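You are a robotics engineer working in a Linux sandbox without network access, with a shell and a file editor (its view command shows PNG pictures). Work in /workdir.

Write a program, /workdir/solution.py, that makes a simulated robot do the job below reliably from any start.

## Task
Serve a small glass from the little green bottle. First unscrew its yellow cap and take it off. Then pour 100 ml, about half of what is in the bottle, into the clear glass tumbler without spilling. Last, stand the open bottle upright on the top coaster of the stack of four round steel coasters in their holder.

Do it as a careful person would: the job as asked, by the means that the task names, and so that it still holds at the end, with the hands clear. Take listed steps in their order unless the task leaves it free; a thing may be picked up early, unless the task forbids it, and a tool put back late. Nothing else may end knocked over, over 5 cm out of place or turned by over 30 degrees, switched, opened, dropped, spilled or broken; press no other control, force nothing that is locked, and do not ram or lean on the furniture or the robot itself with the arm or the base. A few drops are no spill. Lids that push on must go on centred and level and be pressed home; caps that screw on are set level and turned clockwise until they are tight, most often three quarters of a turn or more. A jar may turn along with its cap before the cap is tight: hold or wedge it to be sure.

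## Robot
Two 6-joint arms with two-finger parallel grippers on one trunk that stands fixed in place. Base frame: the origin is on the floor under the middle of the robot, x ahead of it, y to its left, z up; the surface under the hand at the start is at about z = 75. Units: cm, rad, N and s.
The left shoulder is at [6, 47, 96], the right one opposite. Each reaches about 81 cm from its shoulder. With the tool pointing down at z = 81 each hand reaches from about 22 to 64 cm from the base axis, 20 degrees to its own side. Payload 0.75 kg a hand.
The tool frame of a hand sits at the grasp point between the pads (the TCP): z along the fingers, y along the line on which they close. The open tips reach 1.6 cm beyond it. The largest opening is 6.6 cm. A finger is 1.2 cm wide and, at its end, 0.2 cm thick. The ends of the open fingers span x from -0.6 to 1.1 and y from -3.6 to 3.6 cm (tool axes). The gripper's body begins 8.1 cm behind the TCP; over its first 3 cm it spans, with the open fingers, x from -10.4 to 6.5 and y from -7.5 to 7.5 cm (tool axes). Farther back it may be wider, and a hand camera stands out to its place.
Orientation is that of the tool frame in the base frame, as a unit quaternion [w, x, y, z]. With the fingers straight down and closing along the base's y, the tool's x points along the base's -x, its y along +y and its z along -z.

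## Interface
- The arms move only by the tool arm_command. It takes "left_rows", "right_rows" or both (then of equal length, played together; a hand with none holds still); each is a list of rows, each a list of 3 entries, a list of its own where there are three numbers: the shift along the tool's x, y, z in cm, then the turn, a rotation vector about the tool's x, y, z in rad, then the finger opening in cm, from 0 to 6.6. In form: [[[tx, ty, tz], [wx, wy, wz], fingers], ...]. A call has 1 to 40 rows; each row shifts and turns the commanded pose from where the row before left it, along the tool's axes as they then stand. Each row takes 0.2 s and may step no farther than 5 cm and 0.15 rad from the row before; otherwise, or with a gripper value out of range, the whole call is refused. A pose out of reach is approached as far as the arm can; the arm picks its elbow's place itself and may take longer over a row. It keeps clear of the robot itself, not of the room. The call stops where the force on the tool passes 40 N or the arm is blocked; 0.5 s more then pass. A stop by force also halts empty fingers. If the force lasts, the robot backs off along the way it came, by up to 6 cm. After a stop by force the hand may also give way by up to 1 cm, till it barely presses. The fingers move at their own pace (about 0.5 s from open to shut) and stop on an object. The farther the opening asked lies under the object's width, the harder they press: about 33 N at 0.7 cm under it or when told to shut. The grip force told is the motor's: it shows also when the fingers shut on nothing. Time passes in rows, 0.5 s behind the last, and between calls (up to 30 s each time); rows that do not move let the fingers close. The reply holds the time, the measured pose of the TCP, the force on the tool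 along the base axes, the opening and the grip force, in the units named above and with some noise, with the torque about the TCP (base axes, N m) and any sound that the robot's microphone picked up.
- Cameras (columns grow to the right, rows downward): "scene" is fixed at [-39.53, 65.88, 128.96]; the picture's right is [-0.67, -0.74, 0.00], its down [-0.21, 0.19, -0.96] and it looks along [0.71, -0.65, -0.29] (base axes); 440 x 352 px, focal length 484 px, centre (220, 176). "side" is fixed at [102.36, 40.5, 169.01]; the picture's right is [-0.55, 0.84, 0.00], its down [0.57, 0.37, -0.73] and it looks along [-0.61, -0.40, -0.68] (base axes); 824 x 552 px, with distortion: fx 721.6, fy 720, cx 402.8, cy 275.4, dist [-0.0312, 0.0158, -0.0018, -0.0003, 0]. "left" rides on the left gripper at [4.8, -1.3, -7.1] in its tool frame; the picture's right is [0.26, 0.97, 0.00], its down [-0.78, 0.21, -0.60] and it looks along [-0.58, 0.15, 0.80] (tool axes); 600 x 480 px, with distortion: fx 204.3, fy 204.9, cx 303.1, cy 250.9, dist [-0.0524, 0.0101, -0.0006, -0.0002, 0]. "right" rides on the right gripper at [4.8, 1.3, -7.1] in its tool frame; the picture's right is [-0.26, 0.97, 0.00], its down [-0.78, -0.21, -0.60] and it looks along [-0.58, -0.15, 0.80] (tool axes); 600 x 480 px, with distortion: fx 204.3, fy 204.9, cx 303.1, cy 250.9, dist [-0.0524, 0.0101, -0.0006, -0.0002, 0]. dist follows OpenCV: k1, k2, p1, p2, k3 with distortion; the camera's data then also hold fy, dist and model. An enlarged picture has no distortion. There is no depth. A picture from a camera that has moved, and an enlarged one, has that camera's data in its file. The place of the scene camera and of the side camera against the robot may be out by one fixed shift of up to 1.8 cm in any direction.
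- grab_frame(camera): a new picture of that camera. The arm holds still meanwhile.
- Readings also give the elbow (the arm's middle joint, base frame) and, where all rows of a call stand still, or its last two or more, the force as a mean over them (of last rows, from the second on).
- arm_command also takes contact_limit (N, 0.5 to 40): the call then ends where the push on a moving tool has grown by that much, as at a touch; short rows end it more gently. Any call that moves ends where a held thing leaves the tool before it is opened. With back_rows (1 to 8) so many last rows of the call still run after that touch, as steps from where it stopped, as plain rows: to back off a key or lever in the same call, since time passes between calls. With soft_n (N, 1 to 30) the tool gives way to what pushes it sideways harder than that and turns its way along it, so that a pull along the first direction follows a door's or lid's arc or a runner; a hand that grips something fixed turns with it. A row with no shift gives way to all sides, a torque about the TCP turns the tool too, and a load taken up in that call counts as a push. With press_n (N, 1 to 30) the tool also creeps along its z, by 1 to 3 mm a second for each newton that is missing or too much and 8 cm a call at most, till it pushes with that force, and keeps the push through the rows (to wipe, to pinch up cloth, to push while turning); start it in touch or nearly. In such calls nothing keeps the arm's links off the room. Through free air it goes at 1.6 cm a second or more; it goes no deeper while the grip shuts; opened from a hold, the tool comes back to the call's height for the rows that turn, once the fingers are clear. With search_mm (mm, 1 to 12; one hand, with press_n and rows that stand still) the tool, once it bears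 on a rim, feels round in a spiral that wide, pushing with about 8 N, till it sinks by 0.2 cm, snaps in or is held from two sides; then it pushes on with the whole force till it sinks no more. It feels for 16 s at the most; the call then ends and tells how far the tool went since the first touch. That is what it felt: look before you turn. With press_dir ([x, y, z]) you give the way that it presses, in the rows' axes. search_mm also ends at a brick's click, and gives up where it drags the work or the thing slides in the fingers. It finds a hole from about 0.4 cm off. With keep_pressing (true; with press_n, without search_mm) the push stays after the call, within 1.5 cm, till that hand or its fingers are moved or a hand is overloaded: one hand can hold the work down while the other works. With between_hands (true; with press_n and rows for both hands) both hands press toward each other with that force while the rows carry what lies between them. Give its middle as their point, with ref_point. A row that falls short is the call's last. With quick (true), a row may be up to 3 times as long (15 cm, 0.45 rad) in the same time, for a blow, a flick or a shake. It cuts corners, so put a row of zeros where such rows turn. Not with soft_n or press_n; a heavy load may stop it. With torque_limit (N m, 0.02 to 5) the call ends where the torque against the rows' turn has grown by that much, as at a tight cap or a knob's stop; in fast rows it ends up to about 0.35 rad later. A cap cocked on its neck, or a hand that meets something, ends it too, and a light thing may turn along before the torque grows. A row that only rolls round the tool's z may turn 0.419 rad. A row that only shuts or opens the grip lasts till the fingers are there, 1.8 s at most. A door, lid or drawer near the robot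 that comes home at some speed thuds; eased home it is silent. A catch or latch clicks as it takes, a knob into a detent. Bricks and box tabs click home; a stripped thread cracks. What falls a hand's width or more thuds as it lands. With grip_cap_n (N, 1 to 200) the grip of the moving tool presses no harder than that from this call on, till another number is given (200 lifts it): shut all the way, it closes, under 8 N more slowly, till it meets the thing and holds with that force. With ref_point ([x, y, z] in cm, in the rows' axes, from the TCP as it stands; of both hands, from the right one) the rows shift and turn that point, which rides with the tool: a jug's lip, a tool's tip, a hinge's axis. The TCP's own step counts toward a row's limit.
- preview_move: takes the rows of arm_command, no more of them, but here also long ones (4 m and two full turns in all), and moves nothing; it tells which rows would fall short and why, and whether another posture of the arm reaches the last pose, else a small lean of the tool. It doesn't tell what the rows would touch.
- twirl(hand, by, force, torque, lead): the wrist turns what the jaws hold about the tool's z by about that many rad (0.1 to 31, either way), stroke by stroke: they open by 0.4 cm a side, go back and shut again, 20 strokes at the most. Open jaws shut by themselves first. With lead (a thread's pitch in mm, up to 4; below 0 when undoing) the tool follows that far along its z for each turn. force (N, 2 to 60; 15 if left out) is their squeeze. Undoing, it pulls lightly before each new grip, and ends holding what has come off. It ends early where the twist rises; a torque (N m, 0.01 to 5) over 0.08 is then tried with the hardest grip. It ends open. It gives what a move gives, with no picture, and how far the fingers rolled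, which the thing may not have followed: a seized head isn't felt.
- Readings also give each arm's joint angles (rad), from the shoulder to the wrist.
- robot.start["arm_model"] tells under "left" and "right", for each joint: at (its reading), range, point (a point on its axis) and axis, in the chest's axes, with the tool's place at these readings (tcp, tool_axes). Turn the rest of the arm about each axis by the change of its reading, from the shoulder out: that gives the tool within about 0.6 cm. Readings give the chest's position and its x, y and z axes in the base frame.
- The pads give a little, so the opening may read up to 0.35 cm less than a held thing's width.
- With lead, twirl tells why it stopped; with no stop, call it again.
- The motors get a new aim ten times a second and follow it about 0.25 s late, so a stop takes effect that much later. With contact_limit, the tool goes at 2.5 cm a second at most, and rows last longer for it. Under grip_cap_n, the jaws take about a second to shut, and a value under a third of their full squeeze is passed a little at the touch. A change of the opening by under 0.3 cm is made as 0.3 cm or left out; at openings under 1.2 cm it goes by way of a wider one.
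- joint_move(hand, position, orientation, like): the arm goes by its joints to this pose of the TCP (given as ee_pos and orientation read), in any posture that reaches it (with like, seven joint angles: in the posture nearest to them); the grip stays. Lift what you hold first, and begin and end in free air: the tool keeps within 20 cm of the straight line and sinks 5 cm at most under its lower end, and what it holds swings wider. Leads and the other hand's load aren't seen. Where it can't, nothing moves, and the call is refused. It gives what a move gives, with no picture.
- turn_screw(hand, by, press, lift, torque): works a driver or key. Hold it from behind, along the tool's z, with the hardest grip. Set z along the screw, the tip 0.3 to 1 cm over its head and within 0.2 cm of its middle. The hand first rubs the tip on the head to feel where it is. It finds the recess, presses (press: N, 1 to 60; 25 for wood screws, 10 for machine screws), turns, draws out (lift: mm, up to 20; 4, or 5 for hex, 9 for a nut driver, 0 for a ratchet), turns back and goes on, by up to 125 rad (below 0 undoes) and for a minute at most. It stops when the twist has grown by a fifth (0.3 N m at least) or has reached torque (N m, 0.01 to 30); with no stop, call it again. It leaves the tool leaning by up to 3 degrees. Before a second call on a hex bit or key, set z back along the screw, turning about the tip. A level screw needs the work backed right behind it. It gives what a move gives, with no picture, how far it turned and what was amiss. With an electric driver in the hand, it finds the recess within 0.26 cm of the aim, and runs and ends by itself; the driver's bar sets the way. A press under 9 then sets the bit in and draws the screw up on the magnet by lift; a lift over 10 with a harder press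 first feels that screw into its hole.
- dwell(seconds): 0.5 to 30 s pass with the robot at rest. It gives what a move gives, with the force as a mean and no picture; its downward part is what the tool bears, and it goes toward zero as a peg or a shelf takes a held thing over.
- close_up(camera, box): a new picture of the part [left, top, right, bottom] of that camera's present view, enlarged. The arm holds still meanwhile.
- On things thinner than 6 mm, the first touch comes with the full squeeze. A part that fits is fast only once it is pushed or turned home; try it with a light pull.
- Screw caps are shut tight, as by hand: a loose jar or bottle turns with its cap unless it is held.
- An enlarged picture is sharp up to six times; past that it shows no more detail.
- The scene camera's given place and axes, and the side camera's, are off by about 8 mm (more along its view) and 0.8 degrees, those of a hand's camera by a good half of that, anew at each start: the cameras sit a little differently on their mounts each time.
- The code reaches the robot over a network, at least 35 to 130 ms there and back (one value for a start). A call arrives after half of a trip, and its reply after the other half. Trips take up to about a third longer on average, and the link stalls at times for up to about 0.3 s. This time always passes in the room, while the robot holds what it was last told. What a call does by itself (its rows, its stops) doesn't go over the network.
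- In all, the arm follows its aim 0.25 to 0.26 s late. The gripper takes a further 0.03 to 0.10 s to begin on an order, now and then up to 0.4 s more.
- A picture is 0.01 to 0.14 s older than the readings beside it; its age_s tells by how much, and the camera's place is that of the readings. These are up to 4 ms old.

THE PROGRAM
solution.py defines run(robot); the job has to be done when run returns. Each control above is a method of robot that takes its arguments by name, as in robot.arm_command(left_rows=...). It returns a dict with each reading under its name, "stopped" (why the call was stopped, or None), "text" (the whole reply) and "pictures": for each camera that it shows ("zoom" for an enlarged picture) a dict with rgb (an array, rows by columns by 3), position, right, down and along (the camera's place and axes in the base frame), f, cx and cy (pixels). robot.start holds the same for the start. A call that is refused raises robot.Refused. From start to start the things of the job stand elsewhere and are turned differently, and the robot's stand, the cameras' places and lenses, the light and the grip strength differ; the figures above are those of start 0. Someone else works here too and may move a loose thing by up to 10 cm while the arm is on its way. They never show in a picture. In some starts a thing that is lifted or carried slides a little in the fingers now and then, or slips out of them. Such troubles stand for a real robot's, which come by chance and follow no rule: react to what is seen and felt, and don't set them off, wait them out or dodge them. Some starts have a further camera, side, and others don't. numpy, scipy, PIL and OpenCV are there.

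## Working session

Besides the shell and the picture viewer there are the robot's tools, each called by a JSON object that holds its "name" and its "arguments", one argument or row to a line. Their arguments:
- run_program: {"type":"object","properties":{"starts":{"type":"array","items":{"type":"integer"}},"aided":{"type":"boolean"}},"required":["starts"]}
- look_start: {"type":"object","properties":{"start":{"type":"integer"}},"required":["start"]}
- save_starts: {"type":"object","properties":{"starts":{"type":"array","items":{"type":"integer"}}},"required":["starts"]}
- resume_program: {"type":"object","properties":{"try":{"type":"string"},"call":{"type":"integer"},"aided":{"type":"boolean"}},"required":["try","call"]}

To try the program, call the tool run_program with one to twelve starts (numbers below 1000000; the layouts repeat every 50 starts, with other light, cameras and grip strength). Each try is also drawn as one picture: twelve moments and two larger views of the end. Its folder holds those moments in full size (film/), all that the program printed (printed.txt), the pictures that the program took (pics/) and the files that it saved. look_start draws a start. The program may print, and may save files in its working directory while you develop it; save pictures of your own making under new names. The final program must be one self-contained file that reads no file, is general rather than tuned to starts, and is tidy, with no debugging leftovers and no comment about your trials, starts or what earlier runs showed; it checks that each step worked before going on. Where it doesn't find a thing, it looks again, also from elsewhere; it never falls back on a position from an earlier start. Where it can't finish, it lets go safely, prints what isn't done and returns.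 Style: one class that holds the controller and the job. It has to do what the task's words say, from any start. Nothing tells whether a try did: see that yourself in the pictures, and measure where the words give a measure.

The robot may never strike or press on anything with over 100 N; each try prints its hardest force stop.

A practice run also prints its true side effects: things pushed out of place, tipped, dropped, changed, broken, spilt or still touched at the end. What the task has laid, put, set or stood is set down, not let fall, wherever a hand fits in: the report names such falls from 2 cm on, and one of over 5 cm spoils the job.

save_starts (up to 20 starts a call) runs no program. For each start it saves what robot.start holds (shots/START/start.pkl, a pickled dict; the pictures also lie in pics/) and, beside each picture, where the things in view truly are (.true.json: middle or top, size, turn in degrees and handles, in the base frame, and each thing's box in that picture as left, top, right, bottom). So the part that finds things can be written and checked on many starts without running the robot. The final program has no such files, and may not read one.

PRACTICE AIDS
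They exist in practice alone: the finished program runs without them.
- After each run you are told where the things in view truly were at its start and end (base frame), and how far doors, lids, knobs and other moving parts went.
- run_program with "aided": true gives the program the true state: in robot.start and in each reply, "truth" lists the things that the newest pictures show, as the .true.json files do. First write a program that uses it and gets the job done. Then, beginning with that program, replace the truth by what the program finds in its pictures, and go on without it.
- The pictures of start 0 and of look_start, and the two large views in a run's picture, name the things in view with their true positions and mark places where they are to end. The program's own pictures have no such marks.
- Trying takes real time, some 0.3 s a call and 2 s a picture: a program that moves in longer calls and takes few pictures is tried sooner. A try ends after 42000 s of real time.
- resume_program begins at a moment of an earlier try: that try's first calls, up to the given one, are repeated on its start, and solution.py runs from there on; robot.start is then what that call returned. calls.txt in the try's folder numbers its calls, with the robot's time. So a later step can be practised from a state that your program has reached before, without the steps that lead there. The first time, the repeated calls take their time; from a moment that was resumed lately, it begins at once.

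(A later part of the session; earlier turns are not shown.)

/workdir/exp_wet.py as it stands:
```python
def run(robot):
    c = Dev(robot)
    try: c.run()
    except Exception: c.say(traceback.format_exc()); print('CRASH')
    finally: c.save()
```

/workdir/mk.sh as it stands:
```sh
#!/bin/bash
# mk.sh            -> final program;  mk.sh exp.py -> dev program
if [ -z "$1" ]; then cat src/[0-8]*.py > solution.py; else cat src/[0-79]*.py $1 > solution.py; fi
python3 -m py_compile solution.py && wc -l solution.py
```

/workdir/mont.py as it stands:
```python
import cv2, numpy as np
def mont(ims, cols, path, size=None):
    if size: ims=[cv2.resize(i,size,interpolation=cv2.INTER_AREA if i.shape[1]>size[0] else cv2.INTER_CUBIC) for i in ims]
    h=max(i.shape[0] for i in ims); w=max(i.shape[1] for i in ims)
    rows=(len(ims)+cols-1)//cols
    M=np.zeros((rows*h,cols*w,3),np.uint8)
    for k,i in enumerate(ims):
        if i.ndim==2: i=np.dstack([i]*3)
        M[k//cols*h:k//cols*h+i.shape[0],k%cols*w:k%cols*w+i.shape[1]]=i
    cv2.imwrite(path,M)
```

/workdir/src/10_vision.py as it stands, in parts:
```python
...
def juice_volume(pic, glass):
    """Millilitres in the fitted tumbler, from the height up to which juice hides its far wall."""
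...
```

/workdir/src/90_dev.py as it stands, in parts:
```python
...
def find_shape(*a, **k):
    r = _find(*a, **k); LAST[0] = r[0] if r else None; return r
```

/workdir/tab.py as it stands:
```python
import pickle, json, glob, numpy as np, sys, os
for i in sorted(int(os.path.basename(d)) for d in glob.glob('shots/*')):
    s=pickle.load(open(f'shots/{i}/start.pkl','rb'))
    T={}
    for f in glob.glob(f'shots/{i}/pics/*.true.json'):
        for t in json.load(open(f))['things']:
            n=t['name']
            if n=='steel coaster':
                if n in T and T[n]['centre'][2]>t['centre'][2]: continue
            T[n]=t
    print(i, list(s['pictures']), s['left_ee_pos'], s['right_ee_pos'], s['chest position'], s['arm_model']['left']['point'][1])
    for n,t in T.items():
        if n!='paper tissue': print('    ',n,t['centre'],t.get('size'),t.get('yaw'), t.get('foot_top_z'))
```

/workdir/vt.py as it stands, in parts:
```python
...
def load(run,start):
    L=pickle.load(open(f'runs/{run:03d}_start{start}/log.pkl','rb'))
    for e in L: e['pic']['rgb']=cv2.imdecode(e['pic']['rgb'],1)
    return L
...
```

```bash
cd /workdir; sed -i 's/r = _find(\*a, \*\*k); LAST\[0\] = r\[0\] if r else None; return r/r = _find(*a, **k); LAST[0] = r[0] if r else LAST[0]; return r/' src/90_dev.py; cut -c1-230 runs/020_start16/notes.txt | grep -v "^  File\|^    \|^$"
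```

```text
[3.4 w14 p7]  see l tumbler q0.59 e[-0.51  0.57 -0.12] a3.2 0.58 0.58 0.54
[3.4 w18 p7]  see l coasters q0.86 e[-1.14  0.27 -0.33] a2.6 0.84
[3.4 w24 p7]  see l bottle q0.73 e[-0.23  0.12 -0.05] a3.0 0.71
[15.1 w46 p12]  see r tumbler q0.54 e[ 0.59 -0.35  0.29] a1.1 0.53 0.52 0.50
[15.1 w51 p12]  see r coasters
[15.1 w57 p12]  see r bottle q0.71 e[ 0.44 -0.26  0.05] a1.5 0.71 0.62
[27.6 w75 p17]  see l coasters q0.69 e[0.29 0.7  0.66] a4.6 0.68
[27.6 w75 p17] survey tumbler [0.04 0.11] bottle [ 0.11 -0.07] coasters [-0.42  0.49]
[32.0 w81 p18]  see r bottle q0.65 e[-0.05 -0.05  0.28] a1.1 0.46
[32.0 w82 p19]  see r tumbler q0.47 e[-0.08 -0.25  0.13] a1.5
[36.9 w88 p20]  see r bottle q0.63 e[-0.89  0.02 -0.26] a4.0 0.63
[40.0 w92 p21]  see r bottle q0.64 e[-0.85  0.19 -0.03] a3.6 0.41
[42.3 w96 p22]  see r bottle q0.69 e[-0.79  0.21 -0.07] a2.9 0.38
[46.3 w100 p22]  fingers right 4.0 5.04 at [36.42  6.01 82.35] moved [ 0.08 -0.02  0.02] B[37.0, 5.5, 82.4] tilt 0 lid [37.1, 5.4, 89.4]
[46.3 w100 p22] TAKE_BOTTLE  R [36.42  6.01 82.35] [ 1.03  1.58  0.02 -0.87  0.02] helper [ 45.21  25.89 109.23] B[37.0, 5.5, 82.4] tilt 0
[51.3 w112 p23]  see l bottle q0.63 e[-0.24 -0.32  0.05] a4.5 0.59
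[53.0 w116 p24]  see l bottle q0.63 e[-0.51 -0.3  -0.02] a3.4
[56.1 w123 p24]  fingers left 2.8 3.87 at [36.82  5.17 90.3 ] moved [ 0.12  0.13 -0.09] B[37.1, 5.5, 82.4] tilt 0 lid [37.1, 5.4, 89.4]
[56.1 w123 p24] GRIP_CAP  R [36.48  6.02 82.33] [ 1.04  1.58  0.02 -0.87  0.02] helper [36.82  5.17 90.3 ] B[37.1, 5.5, 82.4] tilt 0
[71.2 w155 p24] UNSCREW True R [36.54  6.07 82.34] [ 1.04  1.57  0.02 -0.87  0.01] helper [36.57  5.03 92.85] B[37.1, 5.5, 82.4] tilt 1
[73.0 w158 p24] UNCAP  R [36.55  6.08 82.34] [ 1.04  1.57  0.02 -0.87  0.02] helper [31.9  11.33 97.13] B[37.1, 5.5, 82.4] tilt 0
[75.1 w164 p25]  grip h7.26 [-0.98 -0.01 -0.2 ]  5.02
[77.8 w170 p26]  grip h7.22 [-0.98 -0.   -0.21]  5.02
[77.8 w170 p26] CARRY  R [30.08 -3.46 85.46] [ 0.8   2.07 -0.01 -1.14  0.04] helper [31.86 11.42 97.12] B[30.7, -4.1, 85.5] tilt 1
[97.6 w208 p26]  lower left [36.6   8.   78.91] [36.74  7.69 76.65] [2.2, -1.7, 16.3]
[99.0 w211 p26]  fingers left 5.6 5.3 at [36.66  8.25 76.66] moved [-0.08  0.56  0.01] B[30.7, -4.1, 85.9] tilt 2 lid [36.9, 7.8, 75.7]
[101.8 w215 p26] PUT_CAP_DOWN  R [30.09 -3.57 85.94] [ 0.78  2.08 -0.01 -1.15  0.04] helper [36.06  7.82 94.87] B[30.7, -4.2, 85.9] tilt 2
[106.0 w224 p27]  see l tumbler q0.55 e[2.17 0.91 0.73] a2.2
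[106.0 w224 p27] WATCH  R [30.12 -3.57 86.01] [ 0.78  2.08 -0.01 -1.15  0.04] helper [45.63 22.28 96.74] B[30.7, -4.2, 86.0] tilt 2
[107.2 w227 p28]  grip h7.30 [-0.98 -0.   -0.21]  5.02
[109.7 w233 p29]  grip h7.25 [-0.98 -0.01 -0.2 ]  5.02
[111.7 w237 p30]  grip h7.22 [-0.98 -0.01 -0.21]  5.02
[113.9 w242 p31]  grip h7.06 [-0.98 -0.   -0.19]  5.02
[116.0 w246 p32]  grip h7.26 [-0.98 -0.01 -0.2 ]  5.02
[117.7 w250 p33]  grip h7.31 [-0.98 -0.01 -0.2 ]  5.02
[119.1 w254 p34]  grip h7.31 [-0.98 -0.01 -0.2 ]  5.02
[119.1 w254 p34] CARRY  R [41.3  10.97 89.96] [ 0.99  1.3   0.01 -0.55  0.03] helper [45.61 22.4  96.39] B[41.9, 10.3, 90.0] tilt 1
[121.4 w258 p35]  refit tumbler q0.48 [0.01 0.04 0.07] 0.2
[121.4 w259 p36]  cmp tumbler q0.69 dplace [-2.37  0.37  0.02] daxis 0.8 tilt 13.6 mid [-5.98  6.23 14.28] true (array([-5.5,  6.8, 14.6]), 14)
[123.8 w263 p37]  refit tumbler q0.52 [-0. -0.  0.] 0.0
[123.8 w264 p38]  cmp tumbler q0.68 dplace [-0.16  0.16  0.12] daxis 2.4 tilt 32.9 mid [-6.59  5.14 13.57] true (array([-6.2,  5.8, 13.9]), 34)
[126.0 w268 p39]  refit tumbler q0.48 [-0.02  0.03  0.01] 0.1
[126.0 w269 p40]  cmp tumbler q0.68 dplace [-0.05 -0.08 -0.  ] daxis 2.7 tilt 42.5 mid [-5.89  5.17 12.79] true (array([-5.4,  5.7, 13.1]), 43)
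[131.3 w279 p41]  gauge 0.0 tilt 54.4 [42.36  9.13 87.86] B[43.1, 8.3, 87.8] tilt 54
[135.0 w286 p41] POUR  R [38.34 11.2  88.08] [ 1.02  1.36 -0.01 -0.69  0.02] helper [45.64 22.42 96.26] B[39.0, 10.6, 88.1] tilt 3
[144.7 w304 p42]  grip h7.28 [-0.98 -0.01 -0.2 ]  5.02
[147.3 w309 p43]  grip h7.27 [-0.98 -0.01 -0.2 ]  5.02
[149.2 w313 p44]  grip h7.27 [-0.98 -0.01 -0.21]  5.02
[150.6 w317 p45]  grip h7.23 [-0.98 -0.   -0.21]  5.02
[150.6 w317 p45] CARRY  R [33.27 -0.11 84.59] [ 0.87  1.89 -0.01 -1.03  0.02] helper [ 27.79  18.97 108.4 ] B[33.9, -0.7, 84.6] tilt 1
[157.4 w327 p45]  lower right [33.27 -0.11 84.59] [33.62 -0.03 82.39] [4.8, 1.0, 8.8]
[157.4 w327 p45] STAND_AT  R [33.62 -0.03 82.39] [ 0.96  1.85 -0.01 -1.1   0.03] helper [ 27.76  18.98 108.44] B[34.2, -0.6, 82.4] tilt 0
[159.2 w331 p45] STOP arm_command None ['t: 159.2', "right hand out of reach, approached as far as the arm can: row 1 (row 1: the arm can't take that pose from this posture; short by 0.0 cm and 0.07 rad)", "right joints allow a tu
[159.2 w331 p45]  fingers right 6.6 6.59 at [33.6  -0.04 82.4 ] moved [-0.02 -0.01  0.01] B[34.2, -0.6, 82.4] tilt 0 lid [36.8, 7.8, 75.7]
[164.2 w339 p45] STOP arm_command None ['t: 164.2', "right hand out of reach, approached as far as the arm can: row 9 (row 9: the arm can't take that pose from this posture; short by 0.7 cm and 0.017 rad)", "right joints allow a t
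[166.7 w344 p45] LET_GO  R [ 27.94 -19.22 108.83] [-0.27  1.92 -0.08  0.74  0.12] helper [ 27.72  19.03 108.51] B[34.2, -0.6, 82.4] tilt 0
[168.6 w348 p46]  see l bottle q0.69 e[0.56 0.67 0.08] a2.9
[168.6 w350 p47]  see l tumbler q0.50 e[0.16 1.45 0.26] a2.8
[173.7 w359 p48]  see l bottle q0.63 e[ 1.61  1.63 -0.02] a3.1 0.51
[175.3 w362 p49]  see l bottle q0.66 e[1.52 1.4  0.14] a3.0 0.41
[177.7 w368 p50]  see l bottle q0.63 e[1.33 1.3  0.33] a1.7 0.41
[180.9 w374 p50]  fingers left 4.0 5.1 at [35.6   0.36 82.84] moved [-0.07 -0.15  0.  ] B[34.4, -0.6, 82.4] tilt 0 lid [36.8, 7.8, 75.7]
[180.9 w374 p50] TAKE_BOTTLE  L [35.6   0.36 82.84] [ 0.92  1.83  0.03 -0.99 -0.04] helper [ 27.99 -19.34 109.23] B[34.4, -0.6, 82.4] tilt 0
[182.8 w380 p51]  grip h8.91 [-0.98  0.   -0.21]  5.02
[184.4 w383 p52]  grip h10.48 [-0.98  0.02 -0.21]  5.25
[184.4 w383 p52] Traceback (most recent call last):
RuntimeError: the bottle has slid in the fingers
[184.4 w383 p52] RECOVER the bottle has slid in the fingers
[186.1 w386 p52]  fingers right 6.6 6.59 at [ 27.98 -19.35 109.31] moved [0.   0.   0.04] B[34.5, 0.8, 82.4] tilt 0 lid [36.8, 7.8, 75.7]
[186.9 w388 p52] LET_GO  L [35.52  1.91 85.9 ] [ 0.82  1.92 -0.02 -1.   -0.02] helper [ 27.98 -18.88 107.82] B[34.5, 0.8, 82.4] tilt 0
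[188.5 w390 p52]  lower left [35.52  1.91 85.9 ] [35.71  1.69 85.91] [3.7, -7.1, 6.5]
[189.9 w402 p52]  fingers left 6.6 6.59 at [35.58  1.88 85.46] moved [-0.13  0.19 -0.45] B[34.6, 0.7, 82.4] tilt 1 lid [36.8, 7.8, 75.7]
[196.0 w468 p52] LET_GO  L [ 27.92  19.57 108.  ] [-0.22  1.86  0.27  0.88 -0.44] helper [ 27.88 -18.85 107.43] B[34.5, 0.8, 82.4] tilt 0
[196.9 w478 p57]  see l tumbler q0.59 e[-0.54  0.5   0.16] a3.0 0.59 0.58 0.55
[196.9 w480 p57]  see l coasters q0.86 e[-1.23  0.29 -0.29] a2.7 0.84
[196.9 w483 p57]  see l bottle q0.73 e[-0.25  0.11 -0.11] a3.0 0.72
[205.1 w501 p62]  see r tumbler q0.54 e[ 0.61 -0.36  0.3 ] a1.1 0.54 0.53 0.50
[205.1 w503 p62]  see r coasters q0.57 e[ 0.96 -0.66 -0.23] a1.8 0.56 0.55
[205.1 w506 p62]  see r bottle q0.66 e[ 0.39 -0.27 -0.12] a1.8 0.66
[205.1 w506 p62] survey tumbler [0.03 0.07] bottle [ 0.07 -0.08] coasters [-0.13 -0.19]
[215.1 w523 p63]  see l bottle q0.72 e[0.74 0.42 0.47] a2.2
[215.1 w524 p64]  see l tumbler q0.48 e[0.2  1.49 0.21] a2.8
[220.2 w532 p65]  see l bottle q0.63 e[1.58 1.62 0.03] a3.0 0.41 0.39
[222.5 w537 p66]  see l bottle q0.62 e[1.52 1.5  0.12] a3.0 0.41 0.40
[224.1 w540 p67]  see l bottle q0.63 e[1.31 1.37 0.35] a1.6
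[227.4 w545 p67]  fingers left 4.0 5.09 at [35.87  1.77 82.93] moved [-0.03 -0.11 -0.03] B[34.7, 0.9, 82.4] tilt 0 lid [36.8, 7.8, 75.7]
[227.4 w545 p67] TAKE_BOTTLE  L [35.87  1.77 82.93] [ 0.91  1.88  0.04 -1.02 -0.04] helper [ 28.15 -19.   108.46] B[34.7, 0.9, 82.4] tilt 0
[228.6 w551 p68]  grip h10.88 [-0.97  0.01 -0.23]  5.25
[228.6 w551 p68] Traceback (most recent call last):
RuntimeError: the bottle has slid in the fingers
[228.6 w551 p68] RECOVER the bottle has slid in the fingers
[230.4 w562 p68]  fingers right 6.6 6.59 at [ 28.15 -19.01 108.48] moved [ 0.   -0.01  0.01] B[34.8, 0.9, 82.4] tilt 0 lid [36.8, 7.8, 75.7]
[231.1 w564 p68] LET_GO  L [35.79  1.87 86.25] [ 0.79  1.91  0.06 -0.93 -0.06] helper [ 27.91 -18.99 107.83] B[34.8, 0.9, 82.4] tilt 0
[232.7 w566 p68]  lower left [35.79  1.87 86.25] [36.01  1.69 86.27] [-5.4, 10.5, 12.0]
[234.1 w578 p68]  fingers left 6.6 6.59 at [35.96  1.85 85.34] moved [-0.05  0.16 -0.93] B[34.8, 0.9, 82.4] tilt 1 lid [36.8, 7.8, 75.7]
[240.3 w640 p68] LET_GO  L [ 27.77  19.34 108.06] [-0.22  1.86  0.25  0.87 -0.41] helper [ 27.81 -19.02 107.73] B[34.9, 0.9, 82.4] tilt 0
[241.1 w647 p73]  see l tumbler q0.59 e[-0.61  0.4   0.07] a2.8 0.59 0.58 0.54
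[241.1 w649 p73]  see l coasters q0.86 e[-1.22  0.26 -0.3 ] a2.7 0.84
[241.1 w652 p73]  see l bottle q0.73 e[-0.25  0.04 -0.12] a2.9 0.72
[249.3 w670 p78]  see r tumbler q0.55 e[ 0.67 -0.42  0.32] a1.1 0.53 0.52 0.50 0.39
[249.3 w671 p78]  see r coasters q0.56 e[ 1.1  -0.87  0.51] a1.4 0.55 0.54
[249.3 w673 p78]  see r bottle q0.68 e[ 0.35 -0.32 -0.07] a1.8 0.67
[249.3 w673 p78] survey tumbler [ 0.03 -0.01] bottle [ 0.05 -0.14] coasters [-0.06 -0.31]
[257.5 w689 p79]  see l bottle q0.74 e[0.77 0.5  0.46] a2.2
[257.5 w690 p80]  see l tumbler q0.49 e[0.22 1.48 0.25] a2.7
[263.1 w701 p81]  see l bottle q0.63 e[ 1.43  1.84 -0.05] a3.2 0.46 0.44
[264.6 w705 p82]  see l bottle q0.61 e[1.48 1.6  0.15] a2.3 0.42
[266.2 w708 p83]  see l bottle q0.62 e[1.25 1.5  0.32] a1.4 0.41
[269.3 w717 p83]  fingers left 4.0 5.07 at [36.32  2.05 82.85] moved [-0.03 -0.1   0.01] B[35.1, 1.1, 82.4] tilt 0 lid [36.8, 7.8, 75.7]
[269.3 w717 p83] TAKE_BOTTLE  L [36.32  2.05 82.85] [ 0.91  1.87 -0.13 -1.    0.03] helper [ 27.99 -18.97 108.43] B[35.1, 1.1, 82.4] tilt 0
[271.3 w722 p84]  grip h7.50 [-0.98  0.02 -0.21]  5.07
[273.6 w727 p85]  grip h7.63 [-0.97 -0.01 -0.24]  5.04
[275.0 w730 p86]  grip h7.60 [-0.97 -0.01 -0.23]  5.04
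[277.5 w735 p87]  grip h7.59 [-0.97 -0.01 -0.24]  5.04
[279.4 w739 p88]  grip h7.40 [-0.97 -0.01 -0.22]  5.04
[280.8 w743 p89]  grip h7.41 [-0.97 -0.01 -0.22]  5.04
[283.4 w749 p90]  grip h7.35 [-0.97 -0.01 -0.22]  5.04
[283.4 w749 p90] CARRY  L [45.94 18.72 89.11] [ 0.64  2.08 -0.52 -0.99  0.19] helper [ 28.01 -18.98 108.46] B[45.1, 17.1, 88.7] tilt 1
[287.0 w757 p91]  see r coasters q0.51 e[ 0.05 -0.53 -0.52] a1.0
[287.0 w757 p91] WATCH  L [45.96 18.64 89.14] [ 0.64  2.08 -0.52 -0.99  0.19] helper [38.79  3.1  98.1 ] B[45.2, 17.0, 88.7] tilt 2
[287.0 w758 p92]  cmp coasters q0.64 dplace [0.56 2.07 0.27] daxis 0.5 tilt 1.2 mid [-0.65 -1.89 13.67] true (array([-0.8, -2. , 13.7]), 2)
[289.4 w762 p93]  cmp coasters q0.60 dplace [-0.1  -0.01  0.17] daxis 0.2 tilt 0.2 mid [ 0.12  0.18 12.52] true (array([-0.1,  0.1, 12.7]), 0)
[290.5 w765 p94]  cmp coasters q0.61 dplace [ 0.03 -0.01 -0.03] daxis 0.2 tilt 0.1 mid [-0.02 -0.14 11.92] true (array([-0.3, -0.2, 12.1]), 0)
[296.3 w776 p94]  lower left [46.61 20.68 86.8 ] [46.78 20.46 85.81] [-1.8, -0.4, 11.3]
[296.3 w777 p95]  cmp coasters q0.56 dplace [ 0.03  0.02 -0.  ] daxis 2.6 tilt 2.1 mid [ 0.21 -0.08 10.2 ] true (array([ 0. , -0.2, 10.4]), 0)
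[298.0 w779 p95]  fingers left 6.6 6.59 at [46.49 20.71 84.63] moved [-0.29  0.25 -1.18] B[46.0, 18.8, 85.5] tilt 0 lid [36.8, 7.8, 75.7]
[304.1 w792 p95] LET_GO  L [ 27.99  19.03 107.93] [-0.21  1.85  0.24  0.87 -0.4 ] helper [38.81  2.97 97.54] B[46.0, 18.8, 85.5] tilt 0
[304.1 w793 p96] STAND_ON_COASTERS  L [ 27.99  19.03 107.93] [-0.21  1.85  0.24  0.87 -0.4 ] helper [38.81  2.97 97.54] B[46.0, 18.8, 85.5] tilt 0
```

```bash
cd /workdir; grep -h -B3 -A3 "STOP\| force" runs/020_start10/notes.txt | cut -c1-400; echo; grep -h STOP runs/020_start*/notes.txt | cut -c1-420
```

```text
[113.6 w247 p29]  grip h7.33 [-0.98 -0.01 -0.21]  5.05
[115.1 w250 p30]  grip h7.31 [-0.98 -0.01 -0.21]  5.05
[116.8 w254 p31]  grip h7.31 [-0.98 -0.01 -0.22]  5.05
[118.7 w257 p31] STOP arm_command stopped in row 4 (left hand): the force on the tool passed its limit at 40 N (the readings are from after the stop); the commanded pose is now the measured one ['t: 118.7', "left joints allow a turn about the tool's z of: [1.745, -2.967]", 'stops so far: 1, the hardest at 40 N', 'stopped in row 4 (left hand): the force on the tool passed its limit at 40 N (the rea
[121.0 w263 p32]  grip h7.28 [-0.98 -0.01 -0.21]  5.05
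[122.5 w266 p33]  grip h7.32 [-0.98 -0.01 -0.21]  5.05
[123.9 w270 p34]  grip h7.30 [-0.98 -0.01 -0.22]  5.05
--
[174.6 w381 p58]  cmp coasters q0.53 dplace [-0.09 -0.   -0.05] daxis 1.1 tilt 1.2 mid [ 0.   -0.19 11.89] true (array([ 0.1, -0.3, 11.8]), 1)
[178.6 w389 p58]  lower left [45.89 13.16 86.18] [46.03 12.9  85.34] [-0.6, -0.5, 10.3]
[178.6 w390 p59]  cmp coasters q0.53 dplace [ 0.   -0.06  0.01] daxis 0.4 tilt 1.1 mid [ 0.18 -0.21 10.43] true (array([ 0.3, -0.3, 10.4]), 1)
[180.7 w393 p59] STOP arm_command None ['t: 180.7', "left hand out of reach, approached as far as the arm can: row 1 (row 1: the arm can't take that pose from this posture; short by 0.0 cm and 0.052 rad)", "left joints allow a turn about the tool's z of: [2.793, -3.142]", 'stops so far: 1, the hardest at 40 N'] [-0.4, -0.7, 1.6] [-1.1, -1.4, 3.6]
[180.7 w393 p59]  fingers left 6.6 6.57 at [46.05 12.88 85.41] moved [ 0.02 -0.02  0.07] B[46.3, 13.6, 85.5] tilt 0 lid [32.4, -1.9, 75.7]
[186.8 w400 p59] LET_GO  L [ 26.37  20.85 108.36] [-0.29  1.91  0.24  0.9  -0.39] helper [36.8  -1.04 98.67] B[46.3, 13.6, 85.5] tilt 0
[186.8 w401 p60] STAND_ON_COASTERS  L [ 26.37  20.85 108.36] [-0.29  1.91  0.24  0.9  -0.39] helper [36.8  -1.04 98.67] B[46.3, 13.6, 85.5] tilt 0

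[118.7 w257 p31] STOP arm_command stopped in row 4 (left hand): the force on the tool passed its limit at 40 N (the readings are from after the stop); the commanded pose is now the measured one ['t: 118.7', "left joints allow a turn about the tool's z of: [1.745, -2.967]", 'stops so far: 1, the hardest at 40 N', 'stopped in row 4 (left hand): the force on the tool passed its limit at 40 N (the readings are from after
[180.7 w393 p59] STOP arm_command None ['t: 180.7', "left hand out of reach, approached as far as the arm can: row 1 (row 1: the arm can't take that pose from this posture; short by 0.0 cm and 0.052 rad)", "left joints allow a turn about the tool's z of: [2.793, -3.142]", 'stops so far: 1, the hardest at 40 N'] [-0.4, -0.7, 1.6] [-1.1, -1.4, 3.6]
[159.2 w331 p45] STOP arm_command None ['t: 159.2', "right hand out of reach, approached as far as the arm can: row 1 (row 1: the arm can't take that pose from this posture; short by 0.0 cm and 0.07 rad)", "right joints allow a turn about the tool's z of: [2.967, -2.967]"] [3.2, -4.9, 1.0] [1.3, 1.1, 0.1]
[164.2 w339 p45] STOP arm_command None ['t: 164.2', "right hand out of reach, approached as far as the arm can: row 9 (row 9: the arm can't take that pose from this posture; short by 0.7 cm and 0.017 rad)", "right joints allow a turn about the tool's z of: [4.712, -3.84]"] [3.3, -4.8, 0.0] [-0.5, 2.5, -9.9]
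```

```bash
cd /workdir; awk '/^\[1(0[5-9]|1[0-9]|2[0-9]|3[0-9])\./' runs/020_start10/notes.txt | cut -c1-700; cat > /tmp/q.py <<'E'
import pickle,numpy as np
np.set_printoptions(suppress=True,precision=2,linewidth=200)
L=pickle.load(open('runs/020_start10/log.pkl','rb'))
for i in range(27,37): e=L[i]; print(i,e['t'],e['pose']['left'][0],e['q']['left'],e['pose']['right'][0])
print(L[30]['places'])
E
python3 /tmp/q.py
```

```text
[107.6 w233 p26]  see r tumbler q0.49 e[-0.9   0.21 -0.03] a1.2
[107.6 w233 p26] WATCH  L [24.96  8.35 88.64] [ 0.59  2.34 -0.   -1.19  0.  ] helper [ 38.18 -28.43  96.79] B[25.6, 9.1, 88.6] tilt 2
[110.5 w239 p27]  grip h7.29 [-0.98 -0.01 -0.22]  5.05
[111.8 w242 p28]  grip h7.29 [-0.98 -0.01 -0.22]  5.05
[113.6 w247 p29]  grip h7.33 [-0.98 -0.01 -0.21]  5.05
[115.1 w250 p30]  grip h7.31 [-0.98 -0.01 -0.21]  5.05
[116.8 w254 p31]  grip h7.31 [-0.98 -0.01 -0.22]  5.05
[118.7 w257 p31] STOP arm_command stopped in row 4 (left hand): the force on the tool passed its limit at 40 N (the readings are from after the stop); the commanded pose is now the measured one ['t: 118.7', "left joints allow a turn about the tool's z of: [1.745, -2.967]", 'stops so far: 1, the hardest at 40 N', 'stopped in row 4 (left hand): the force on the tool passed its limit at 40 N (the readings are from after the stop); the commanded pose is now the measured one'] [-1.3, 2.0, 0.4] [-0.4, 0.0, 0.4]
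[121.0 w263 p32]  grip h7.28 [-0.98 -0.01 -0.21]  5.05
[122.5 w266 p33]  grip h7.32 [-0.98 -0.01 -0.21]  5.05
[123.9 w270 p34]  grip h7.30 [-0.98 -0.01 -0.22]  5.05
[123.9 w270 p34] CARRY  L [ 32.68 -15.    89.71] [ 0.97  1.32  0.   -0.53 -0.02] helper [ 38.15 -28.49  96.56] B[33.4, -14.3, 89.5] tilt 1
[126.2 w274 p35]  refit tumbler q0.47 [ 0.04 -0.01  0.1 ] 0.3
[126.2 w276 p36]  cmp tumbler q0.58 dplace [-0.03 -1.23  0.4 ] daxis 0.8 tilt 14.9 mid [-8.57 -3.99 13.88] true (array([-8.7, -4.2, 14.3]), 15)
[128.7 w281 p37]  refit tumbler q0.48 [-0. -0. -0.] 0.0
[128.7 w282 p38]  cmp tumbler q0.60 dplace [-0.12  0.09 -0.05] daxis 0.3 tilt 32.5 mid [-7.23 -4.65 13.79] true (array([-7.4, -4.8, 14.1]), 33)
[130.7 w286 p39]  refit tumbler q0.44 [ 0.   -0.01  0.01] 0.1
[130.7 w287 p40]  cmp tumbler q0.54 dplace [-0.1  -0.05 -0.06] daxis 1.2 tilt 42.9 mid [-6.3  -4.25 13.07] true (array([-6.5, -4.4, 13.3]), 44)
[135.9 w296 p41]  gauge 0.0 tilt 54.0 [ 36.4  -14.69  88.06] B[37.2, -13.9, 87.8] tilt 54
[139.8 w303 p41] POUR  L [ 32.64 -15.64  87.9 ] [ 1.04  1.28 -0.01 -0.61 -0.01] helper [ 38.15 -28.5   96.57] B[33.4, -14.9, 87.7] tilt 3
27 111.8 [30.07 -6.55 86.59] [-1.15  0.86  1.72 -0.02 -0.82 -0.01] [ 38.16 -28.44  96.65]
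28 113.6 [31.05 -9.91 86.2 ] [-1.16  0.94  1.56  0.01 -0.73 -0.02] [ 38.15 -28.45  96.62]
29 115.1 [31.05 -9.84 84.4 ] [-1.16  0.98  1.55 -0.01 -0.77 -0.01] [ 38.15 -28.46  96.59]
30 116.8 [ 31.95 -13.02  84.1 ] [-1.16  1.06  1.39 -0.01 -0.69 -0.  ] [ 38.15 -28.47  96.57]
31 121.0 [ 32.11 -13.08  89.5 ] [-1.16  0.93  1.42 -0.01 -0.57 -0.  ] [ 38.15 -28.48  96.56]
32 122.5 [ 32.61 -14.78  90.56] [-1.16  0.95  1.33 -0.   -0.53 -0.02] [ 38.15 -28.49  96.56]
33 123.9 [ 32.68 -15.    89.71] [-1.16  0.97  1.32  0.   -0.53 -0.02] [ 38.15 -28.49  96.56]
34 126.2 [ 34.34 -14.48  89.47] [-1.14  0.98  1.31  0.   -0.53 -0.27] [ 38.15 -28.5   96.56]
35 126.2 [ 34.34 -14.48  89.47] [-1.14  0.98  1.31  0.   -0.53 -0.27] [ 38.15 -28.5   96.56]
36 128.7 [ 35.61 -15.03  89.31] [-1.12  1.01  1.25  0.01 -0.49 -0.6 ] [ 38.15 -28.51  96.56]
{'tumbler': array([42.9 , -9.29, 75.  ]), 'coasters': array([45.57, 13.95, 75.  ]), 'bottle': array([25.08,  8.25, 75.  ]), 'cap': array([32.4 , -2.39, 75.  ])}
```

```bash
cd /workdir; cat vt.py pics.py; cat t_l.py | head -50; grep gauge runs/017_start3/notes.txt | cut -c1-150
```

```text
import pickle, glob, time, sys, numpy as np, cv2
from mont import mont
for f in sorted(glob.glob('src/[01]*.py')): exec(open(f).read())
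np.set_printoptions(suppress=True,linewidth=200,precision=2)
def load(run,start):
    L=pickle.load(open(f'runs/{run:03d}_start{start}/log.pkl','rb'))
    for e in L: e['pic']['rgb']=cv2.imdecode(e['pic']['rgb'],1)
    return L
def starts(run): return sorted(int(d.split('start')[1]) for d in glob.glob(f'runs/{run:03d}_start*') if glob.glob(d+'/log.pkl'))
def image(pic): return (255*(pic['rgb'][:,:,::-1]/255)**0.75).astype(np.uint8).copy()
def draw(pic,shape,fit,im=None,col=(255,255,0)):
    if im is None: im=image(pic)
    P,N,S=outline(shape,fit.foot,fit.axis,pic['position'])
    for u,v in project(pic,P):
        if 1<=u<im.shape[1]-2 and 1<=v<im.shape[0]-2: cv2.circle(im,(int(round(u)),int(round(v))),1,col,-1)
    return im
def label(im,t,s=0.66,flip=True):
    im=cv2.resize(im[::-1,::-1] if flip else im,None,fx=s,fy=s,interpolation=cv2.INTER_AREA); cv2.putText(im,t,(3,14),0,0.5,(255,255,0),1); return im
TN={'bottle':'smoothie bottle','coasters':'coaster holder','tumbler':'tumbler'}
SH={'bottle':CAPPED,'coasters':COASTERS,'tumbler':TUMBLER}
def true(e,n): t=e['truth'][TN.get(n,n)]; return np.r_[t['centre'][:2],t['foot_top_z'][0]]
from vt import *
ims=[]
for spec in sys.argv[1].split(';'):
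    run,st,idx=spec.split(' ',2); L=load(int(run),int(st))
    for j in eval(idx):
        if j>=len(L): continue
        e=L[j]; im=image(e['pic'])
        if len(sys.argv)>4:
            for n,f in e.get('fits',[]): draw(e['pic'],SH[n],f,im)
        ims.append(label(im,f"s{st} {j} {e['hand'][0]} {e['tag']} t{e['t']}",float(sys.argv[3]) if len(sys.argv)>3 else 0.66))
mont(ims,int(sys.argv[2]) if len(sys.argv)>2 else 4,'v/h.png')
from vt import *
L=load(17,3)
def prof(pic,g,near):
    side=unit(np.cross(g.axis,g.foot-pic['position'])); turns=np.linspace(-1,1,31)
    out=np.outer(np.cos(turns),np.cross(side,g.axis))*(-1 if near else 1)+np.outer(np.sin(turns),side)
    h=np.arange(0.4,6,0.02); r=np.interp(h,(1.2,9.1),GLASS_RADII)
    return h,sample(colours(pic),project(pic,g.foot+np.outer(h,g.axis)+out[:,None]*r[:,None]))
ims=[]
for j in (35,55,61):
    e=L[j]; g=e['fits'][0][1]; row=[]
    for near in (0,1):
        h,c=prof(e['pic'],g,near)
        for k,(lo,hi) in enumerate(((2.5,4),(-1,0.2),(0,2.2))):
            im=cv2.resize(np.clip((c[...,k].T[::-1]-lo)/(hi-lo)*255,0,255).astype(np.uint8),(124,280)); row.append(im)
        if j==61: print(near,*[f'{a:.1f}:{v}' for a,v in zip(h[::5],np.median(c,0)[::5]) if 0.7<a<1.5 or 3.9<a<4.9],sep='\n')
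    ims.append(cv2.cvtColor(np.hstack(row),cv2.COLOR_GRAY2BGR))
im=np.vstack(ims); o=[]
for j in (72,73):
    e=L[j]; i=image(e['pic'])
    for n,f in e['fits']: draw(e['pic'],UNCAPPED if n=='bottle' else SH[n],f,i)
    o.append(label(i,str(j),0.875))
cv2.imwrite('v/h.png',np.hstack([im[:838],np.vstack(o)[:838]]))
[124.9 w266 p36]  gauge 0.0 tilt 41.1 [50.39  1.85 88.69] B[50.3, 1.3, 89.0] tilt 41
[127.3 w271 p37]  gauge 0.0 tilt 43.9 [50.52  1.92 87.61] B[50.5, 1.4, 88.0] tilt 44
[128.2 w273 p38]  gauge 0.0 tilt 47.0 [50.57  1.87 87.5 ] B[50.5, 1.3, 87.9] tilt 47
[129.1 w275 p39]  gauge 0.0 tilt 49.3 [50.62  1.52 87.26] B[50.6, 0.9, 87.6] tilt 49
[130.0 w277 p40]  gauge 0.0 tilt 51.5 [50.49  1.85 87.41] B[50.4, 1.3, 87.8] tilt 51
[130.9 w279 p41]  gauge 0.0 tilt 54.5 [50.55  1.81 87.4 ] B[50.5, 1.2, 87.8] tilt 55
[131.8 w286 p42]  gauge 0.0 tilt 56.6 [50.69  1.73 87.6 ] B[50.6, 1.1, 88.0] tilt 56
[132.7 w298 p43]  gauge 0.0 tilt 59.0 [50.58  1.61 87.32] B[50.5, 1.0, 87.7] tilt 59
[133.6 w313 p44]  gauge 0.0 tilt 61.2 [50.46  1.87 87.49] B[50.4, 1.3, 87.8] tilt 61
[134.6 w326 p45]  gauge 0.0 tilt 64.0 [50.48  1.88 87.51] B[50.5, 1.3, 87.8] tilt 64
[135.7 w342 p46]  gauge 0.0 tilt 66.7 [50.6   1.59 87.28] B[50.6, 1.0, 87.6] tilt 67
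[136.6 w356 p47]  gauge 0.0 tilt 68.6 [50.45  1.71 87.27] B[50.4, 1.1, 87.6] tilt 68
[137.4 w372 p48]  gauge 0.0 tilt 71.3 [50.64  1.7  87.41] B[50.6, 1.1, 87.7] tilt 71
[138.3 w388 p49]  gauge 0.0 tilt 73.7 [50.45  1.89 87.5 ] B[50.4, 1.3, 87.8] tilt 74
[139.2 w407 p50]  gauge 0.0 tilt 75.9 [50.75  1.61 87.44] B[50.7, 1.0, 87.7] tilt 76
[140.1 w425 p51]  gauge 17.4 tilt 78.3 [50.43  1.75 87.26] B[50.4, 1.1, 87.6] tilt 78
[141.0 w447 p52]  gauge 26.2 tilt 79.7 [50.52  1.82 87.45] B[50.5, 1.2, 87.8] tilt 80
[141.9 w468 p53]  gauge 20.1 tilt 79.2 [50.58  1.84 87.51] B[50.5, 1.2, 87.8] tilt 79
[142.8 w488 p54]  gauge 44.0 tilt 81.9 [50.67  1.72 87.57] B[50.6, 1.1, 87.8] tilt 82
[143.7 w509 p55]  gauge 53.0 tilt 82.6 [50.47  1.84 87.48] B[50.4, 1.2, 87.8] tilt 83
[144.8 w534 p56]  gauge 67.0 tilt 81.0 [50.64  1.64 87.44] B[50.6, 1.0, 87.7] tilt 81
[145.7 w553 p57]  gauge 69.1 tilt 81.2 [50.55  1.74 87.4 ] B[50.5, 1.1, 87.7] tilt 81
[146.6 w573 p58]  gauge 66.3 tilt 82.5 [50.58  1.92 87.77] B[50.5, 1.3, 88.0] tilt 82
[147.5 w593 p59]  gauge 67.7 tilt 85.3 [50.62  1.81 87.64] B[50.6, 1.2, 87.9] tilt 85
[148.4 w612 p60]  gauge 78.4 tilt 87.1 [50.45  1.79 87.45] B[50.4, 1.2, 87.7] tilt 87
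[149.3 w632 p61]  gauge 101.3 tilt 88.2 [50.61  1.63 87.44] B[50.6, 1.0, 87.7] tilt 88
[153.9 w673 p62]  gauge 106.4 tilt 63.1 [50.65  1.92 87.71] B[50.6, 1.3, 88.1] tilt 63
```

```bash
cd /workdir; cat > t_g3.py <<'E'
from vt import *
L=load(17,3)
for j in list(range(47,62)):
    e=L[j]
    if 'fits' in e: print(j, round(juice_volume(e['pic'],e['fits'][0][1]),1), end=' | ')
E
python3 t_g3.py; ./mk.sh exp_wet.py; python3 tab.py 2>/dev/null | head -34
```

```text
47 0.0 | 48 0.0 | 49 0.7 | 50 23.5 | 51 33.0 | 52 41.2 | 53 50.9 | 54 61.4 | 55 69.1 | 56 71.3 | 57 76.2 | 58 83.3 | 59 91.9 | 60 109.3 | 61 111.5 | 1103 solution.py
0 ['scene', 'right', 'left', 'side'] [32.5, 14.13, 104.77] [33.04, -12.7, 104.72] [-0.0, 0.0, 96.0] [6.0, 47.0, 0.0]
     smoothie bottle [49.3, 3.4, 82.4] [5.6, 5.6, 14.8] 49.0 [75.0, 89.8]
     tumbler [44.4, -10.3, 79.6] [8.0, 7.8, 9.2] 45.0 [75.0, 84.2]
     steel coaster [46.0, 14.0, 77.7] [8.2, 8.2, 0.7] -90.0 [77.4, 78.1]
     lid [49.3, 3.4, 89.4] [4.1, 4.1, 1.5] 49.0 [88.6, 90.1]
     coaster holder [46.0, 14.0, 76.8] [9.7, 9.7, 3.6] -90.0 [75.0, 78.6]
     tissue box [27.2, 37.5, 81.4] [11.4, 11.4, 12.8] -70.0 [75.0, 87.8]
     marble paperweight [63.5, 21.9, 78.6] [8.5, 8.5, 7.2] -80.0 [75.0, 82.2]
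1 ['scene', 'right', 'left', 'side'] [32.15, 14.81, 104.79] [33.38, -11.77, 104.72] [-0.0, 0.0, 96.02] [6.0, 47.0, 0.0]
     smoothie bottle [38.5, 0.8, 82.4] [5.6, 5.6, 14.8] 38.0 [75.0, 89.8]
     tumbler [59.4, -6.1, 79.6] [8.0, 7.8, 9.2] 12.0 [75.0, 84.2]
     steel coaster [46.0, 19.0, 77.7] [8.2, 8.2, 0.7] -90.0 [77.4, 78.1]
     lid [38.5, 0.8, 89.4] [4.1, 4.1, 1.5] 38.0 [88.6, 90.1]
     coaster holder [46.0, 19.0, 76.8] [9.7, 9.7, 3.6] -90.0 [75.0, 78.6]
     marble paperweight [58.3, 21.0, 78.6] [8.5, 8.5, 7.2] -80.0 [75.0, 82.2]
     tissue box [27.2, 42.5, 81.4] [11.4, 11.4, 12.8] -70.0 [75.0, 87.8]
2 ['scene', 'right', 'left', 'side'] [29.92, 19.08, 109.76] [28.63, -4.26, 104.67] [0.0, 0.01, 96.01] [6.0, 47.0, 0.0]
     smoothie bottle [38.2, 6.9, 82.4] [5.6, 5.6, 14.8] -119.0 [75.0, 89.8]
     tumbler [59.0, 5.8, 79.6] [8.0, 7.8, 9.2] 152.0 [75.0, 84.2]
     steel coaster [46.0, 19.0, 77.7] [8.2, 8.2, 0.7] -90.0 [77.4, 78.1]
     lid [38.2, 6.9, 89.4] [4.1, 4.1, 1.5] -119.0 [88.6, 90.1]
     coaster holder [46.0, 19.0, 76.8] [9.7, 9.7, 3.6] -90.0 [75.0, 78.6]
     tissue box [27.2, 42.5, 81.4] [11.4, 11.4, 12.8] -70.0 [75.0, 87.8]
3 ['scene', 'right', 'left', 'side'] [36.48, 20.49, 104.75] [26.78, -11.2, 109.28] [0.01, 0.01, 95.99] [6.0, 47.0, 0.0]
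     smoothie bottle [35.4, -1.4, 82.4] [5.6, 5.6, 14.8] 115.0 [75.0, 89.8]
     tumbler [55.5, -4.8, 79.6] [8.0, 7.8, 9.2] 176.0 [75.0, 84.2]
     steel coaster [46.0, 14.0, 77.7] [8.2, 8.2, 0.7] -90.0 [77.4, 78.1]
     lid [35.4, -1.4, 89.4] [4.1, 4.1, 1.5] 115.0 [88.6, 90.1]
     coaster holder [46.0, 14.0, 76.8] [9.7, 9.7, 3.6] -90.0 [75.0, 78.6]
     tissue box [27.2, 37.5, 81.4] [11.4, 11.4, 12.8] -70.0 [75.0, 87.8]
     marble paperweight [63.5, 12.2, 78.6] [8.5, 8.5, 7.2] -80.0 [75.0, 82.2]
     potted ivy [37.0, 58.2, 84.1] [41.7, 37.1, 36.4] -90.0 [65.9, 102.3]
4 ['scene', 'right', 'left', 'side'] [31.84, 15.56, 104.8] [26.85, -10.99, 108.3] [0.0, -0.02, 96.01] [6.0, 47.0, 0.0]
     smoothie bottle [35.6, -3.4, 82.4] [5.6, 5.6, 14.8] 47.0 [75.0, 89.8]
```

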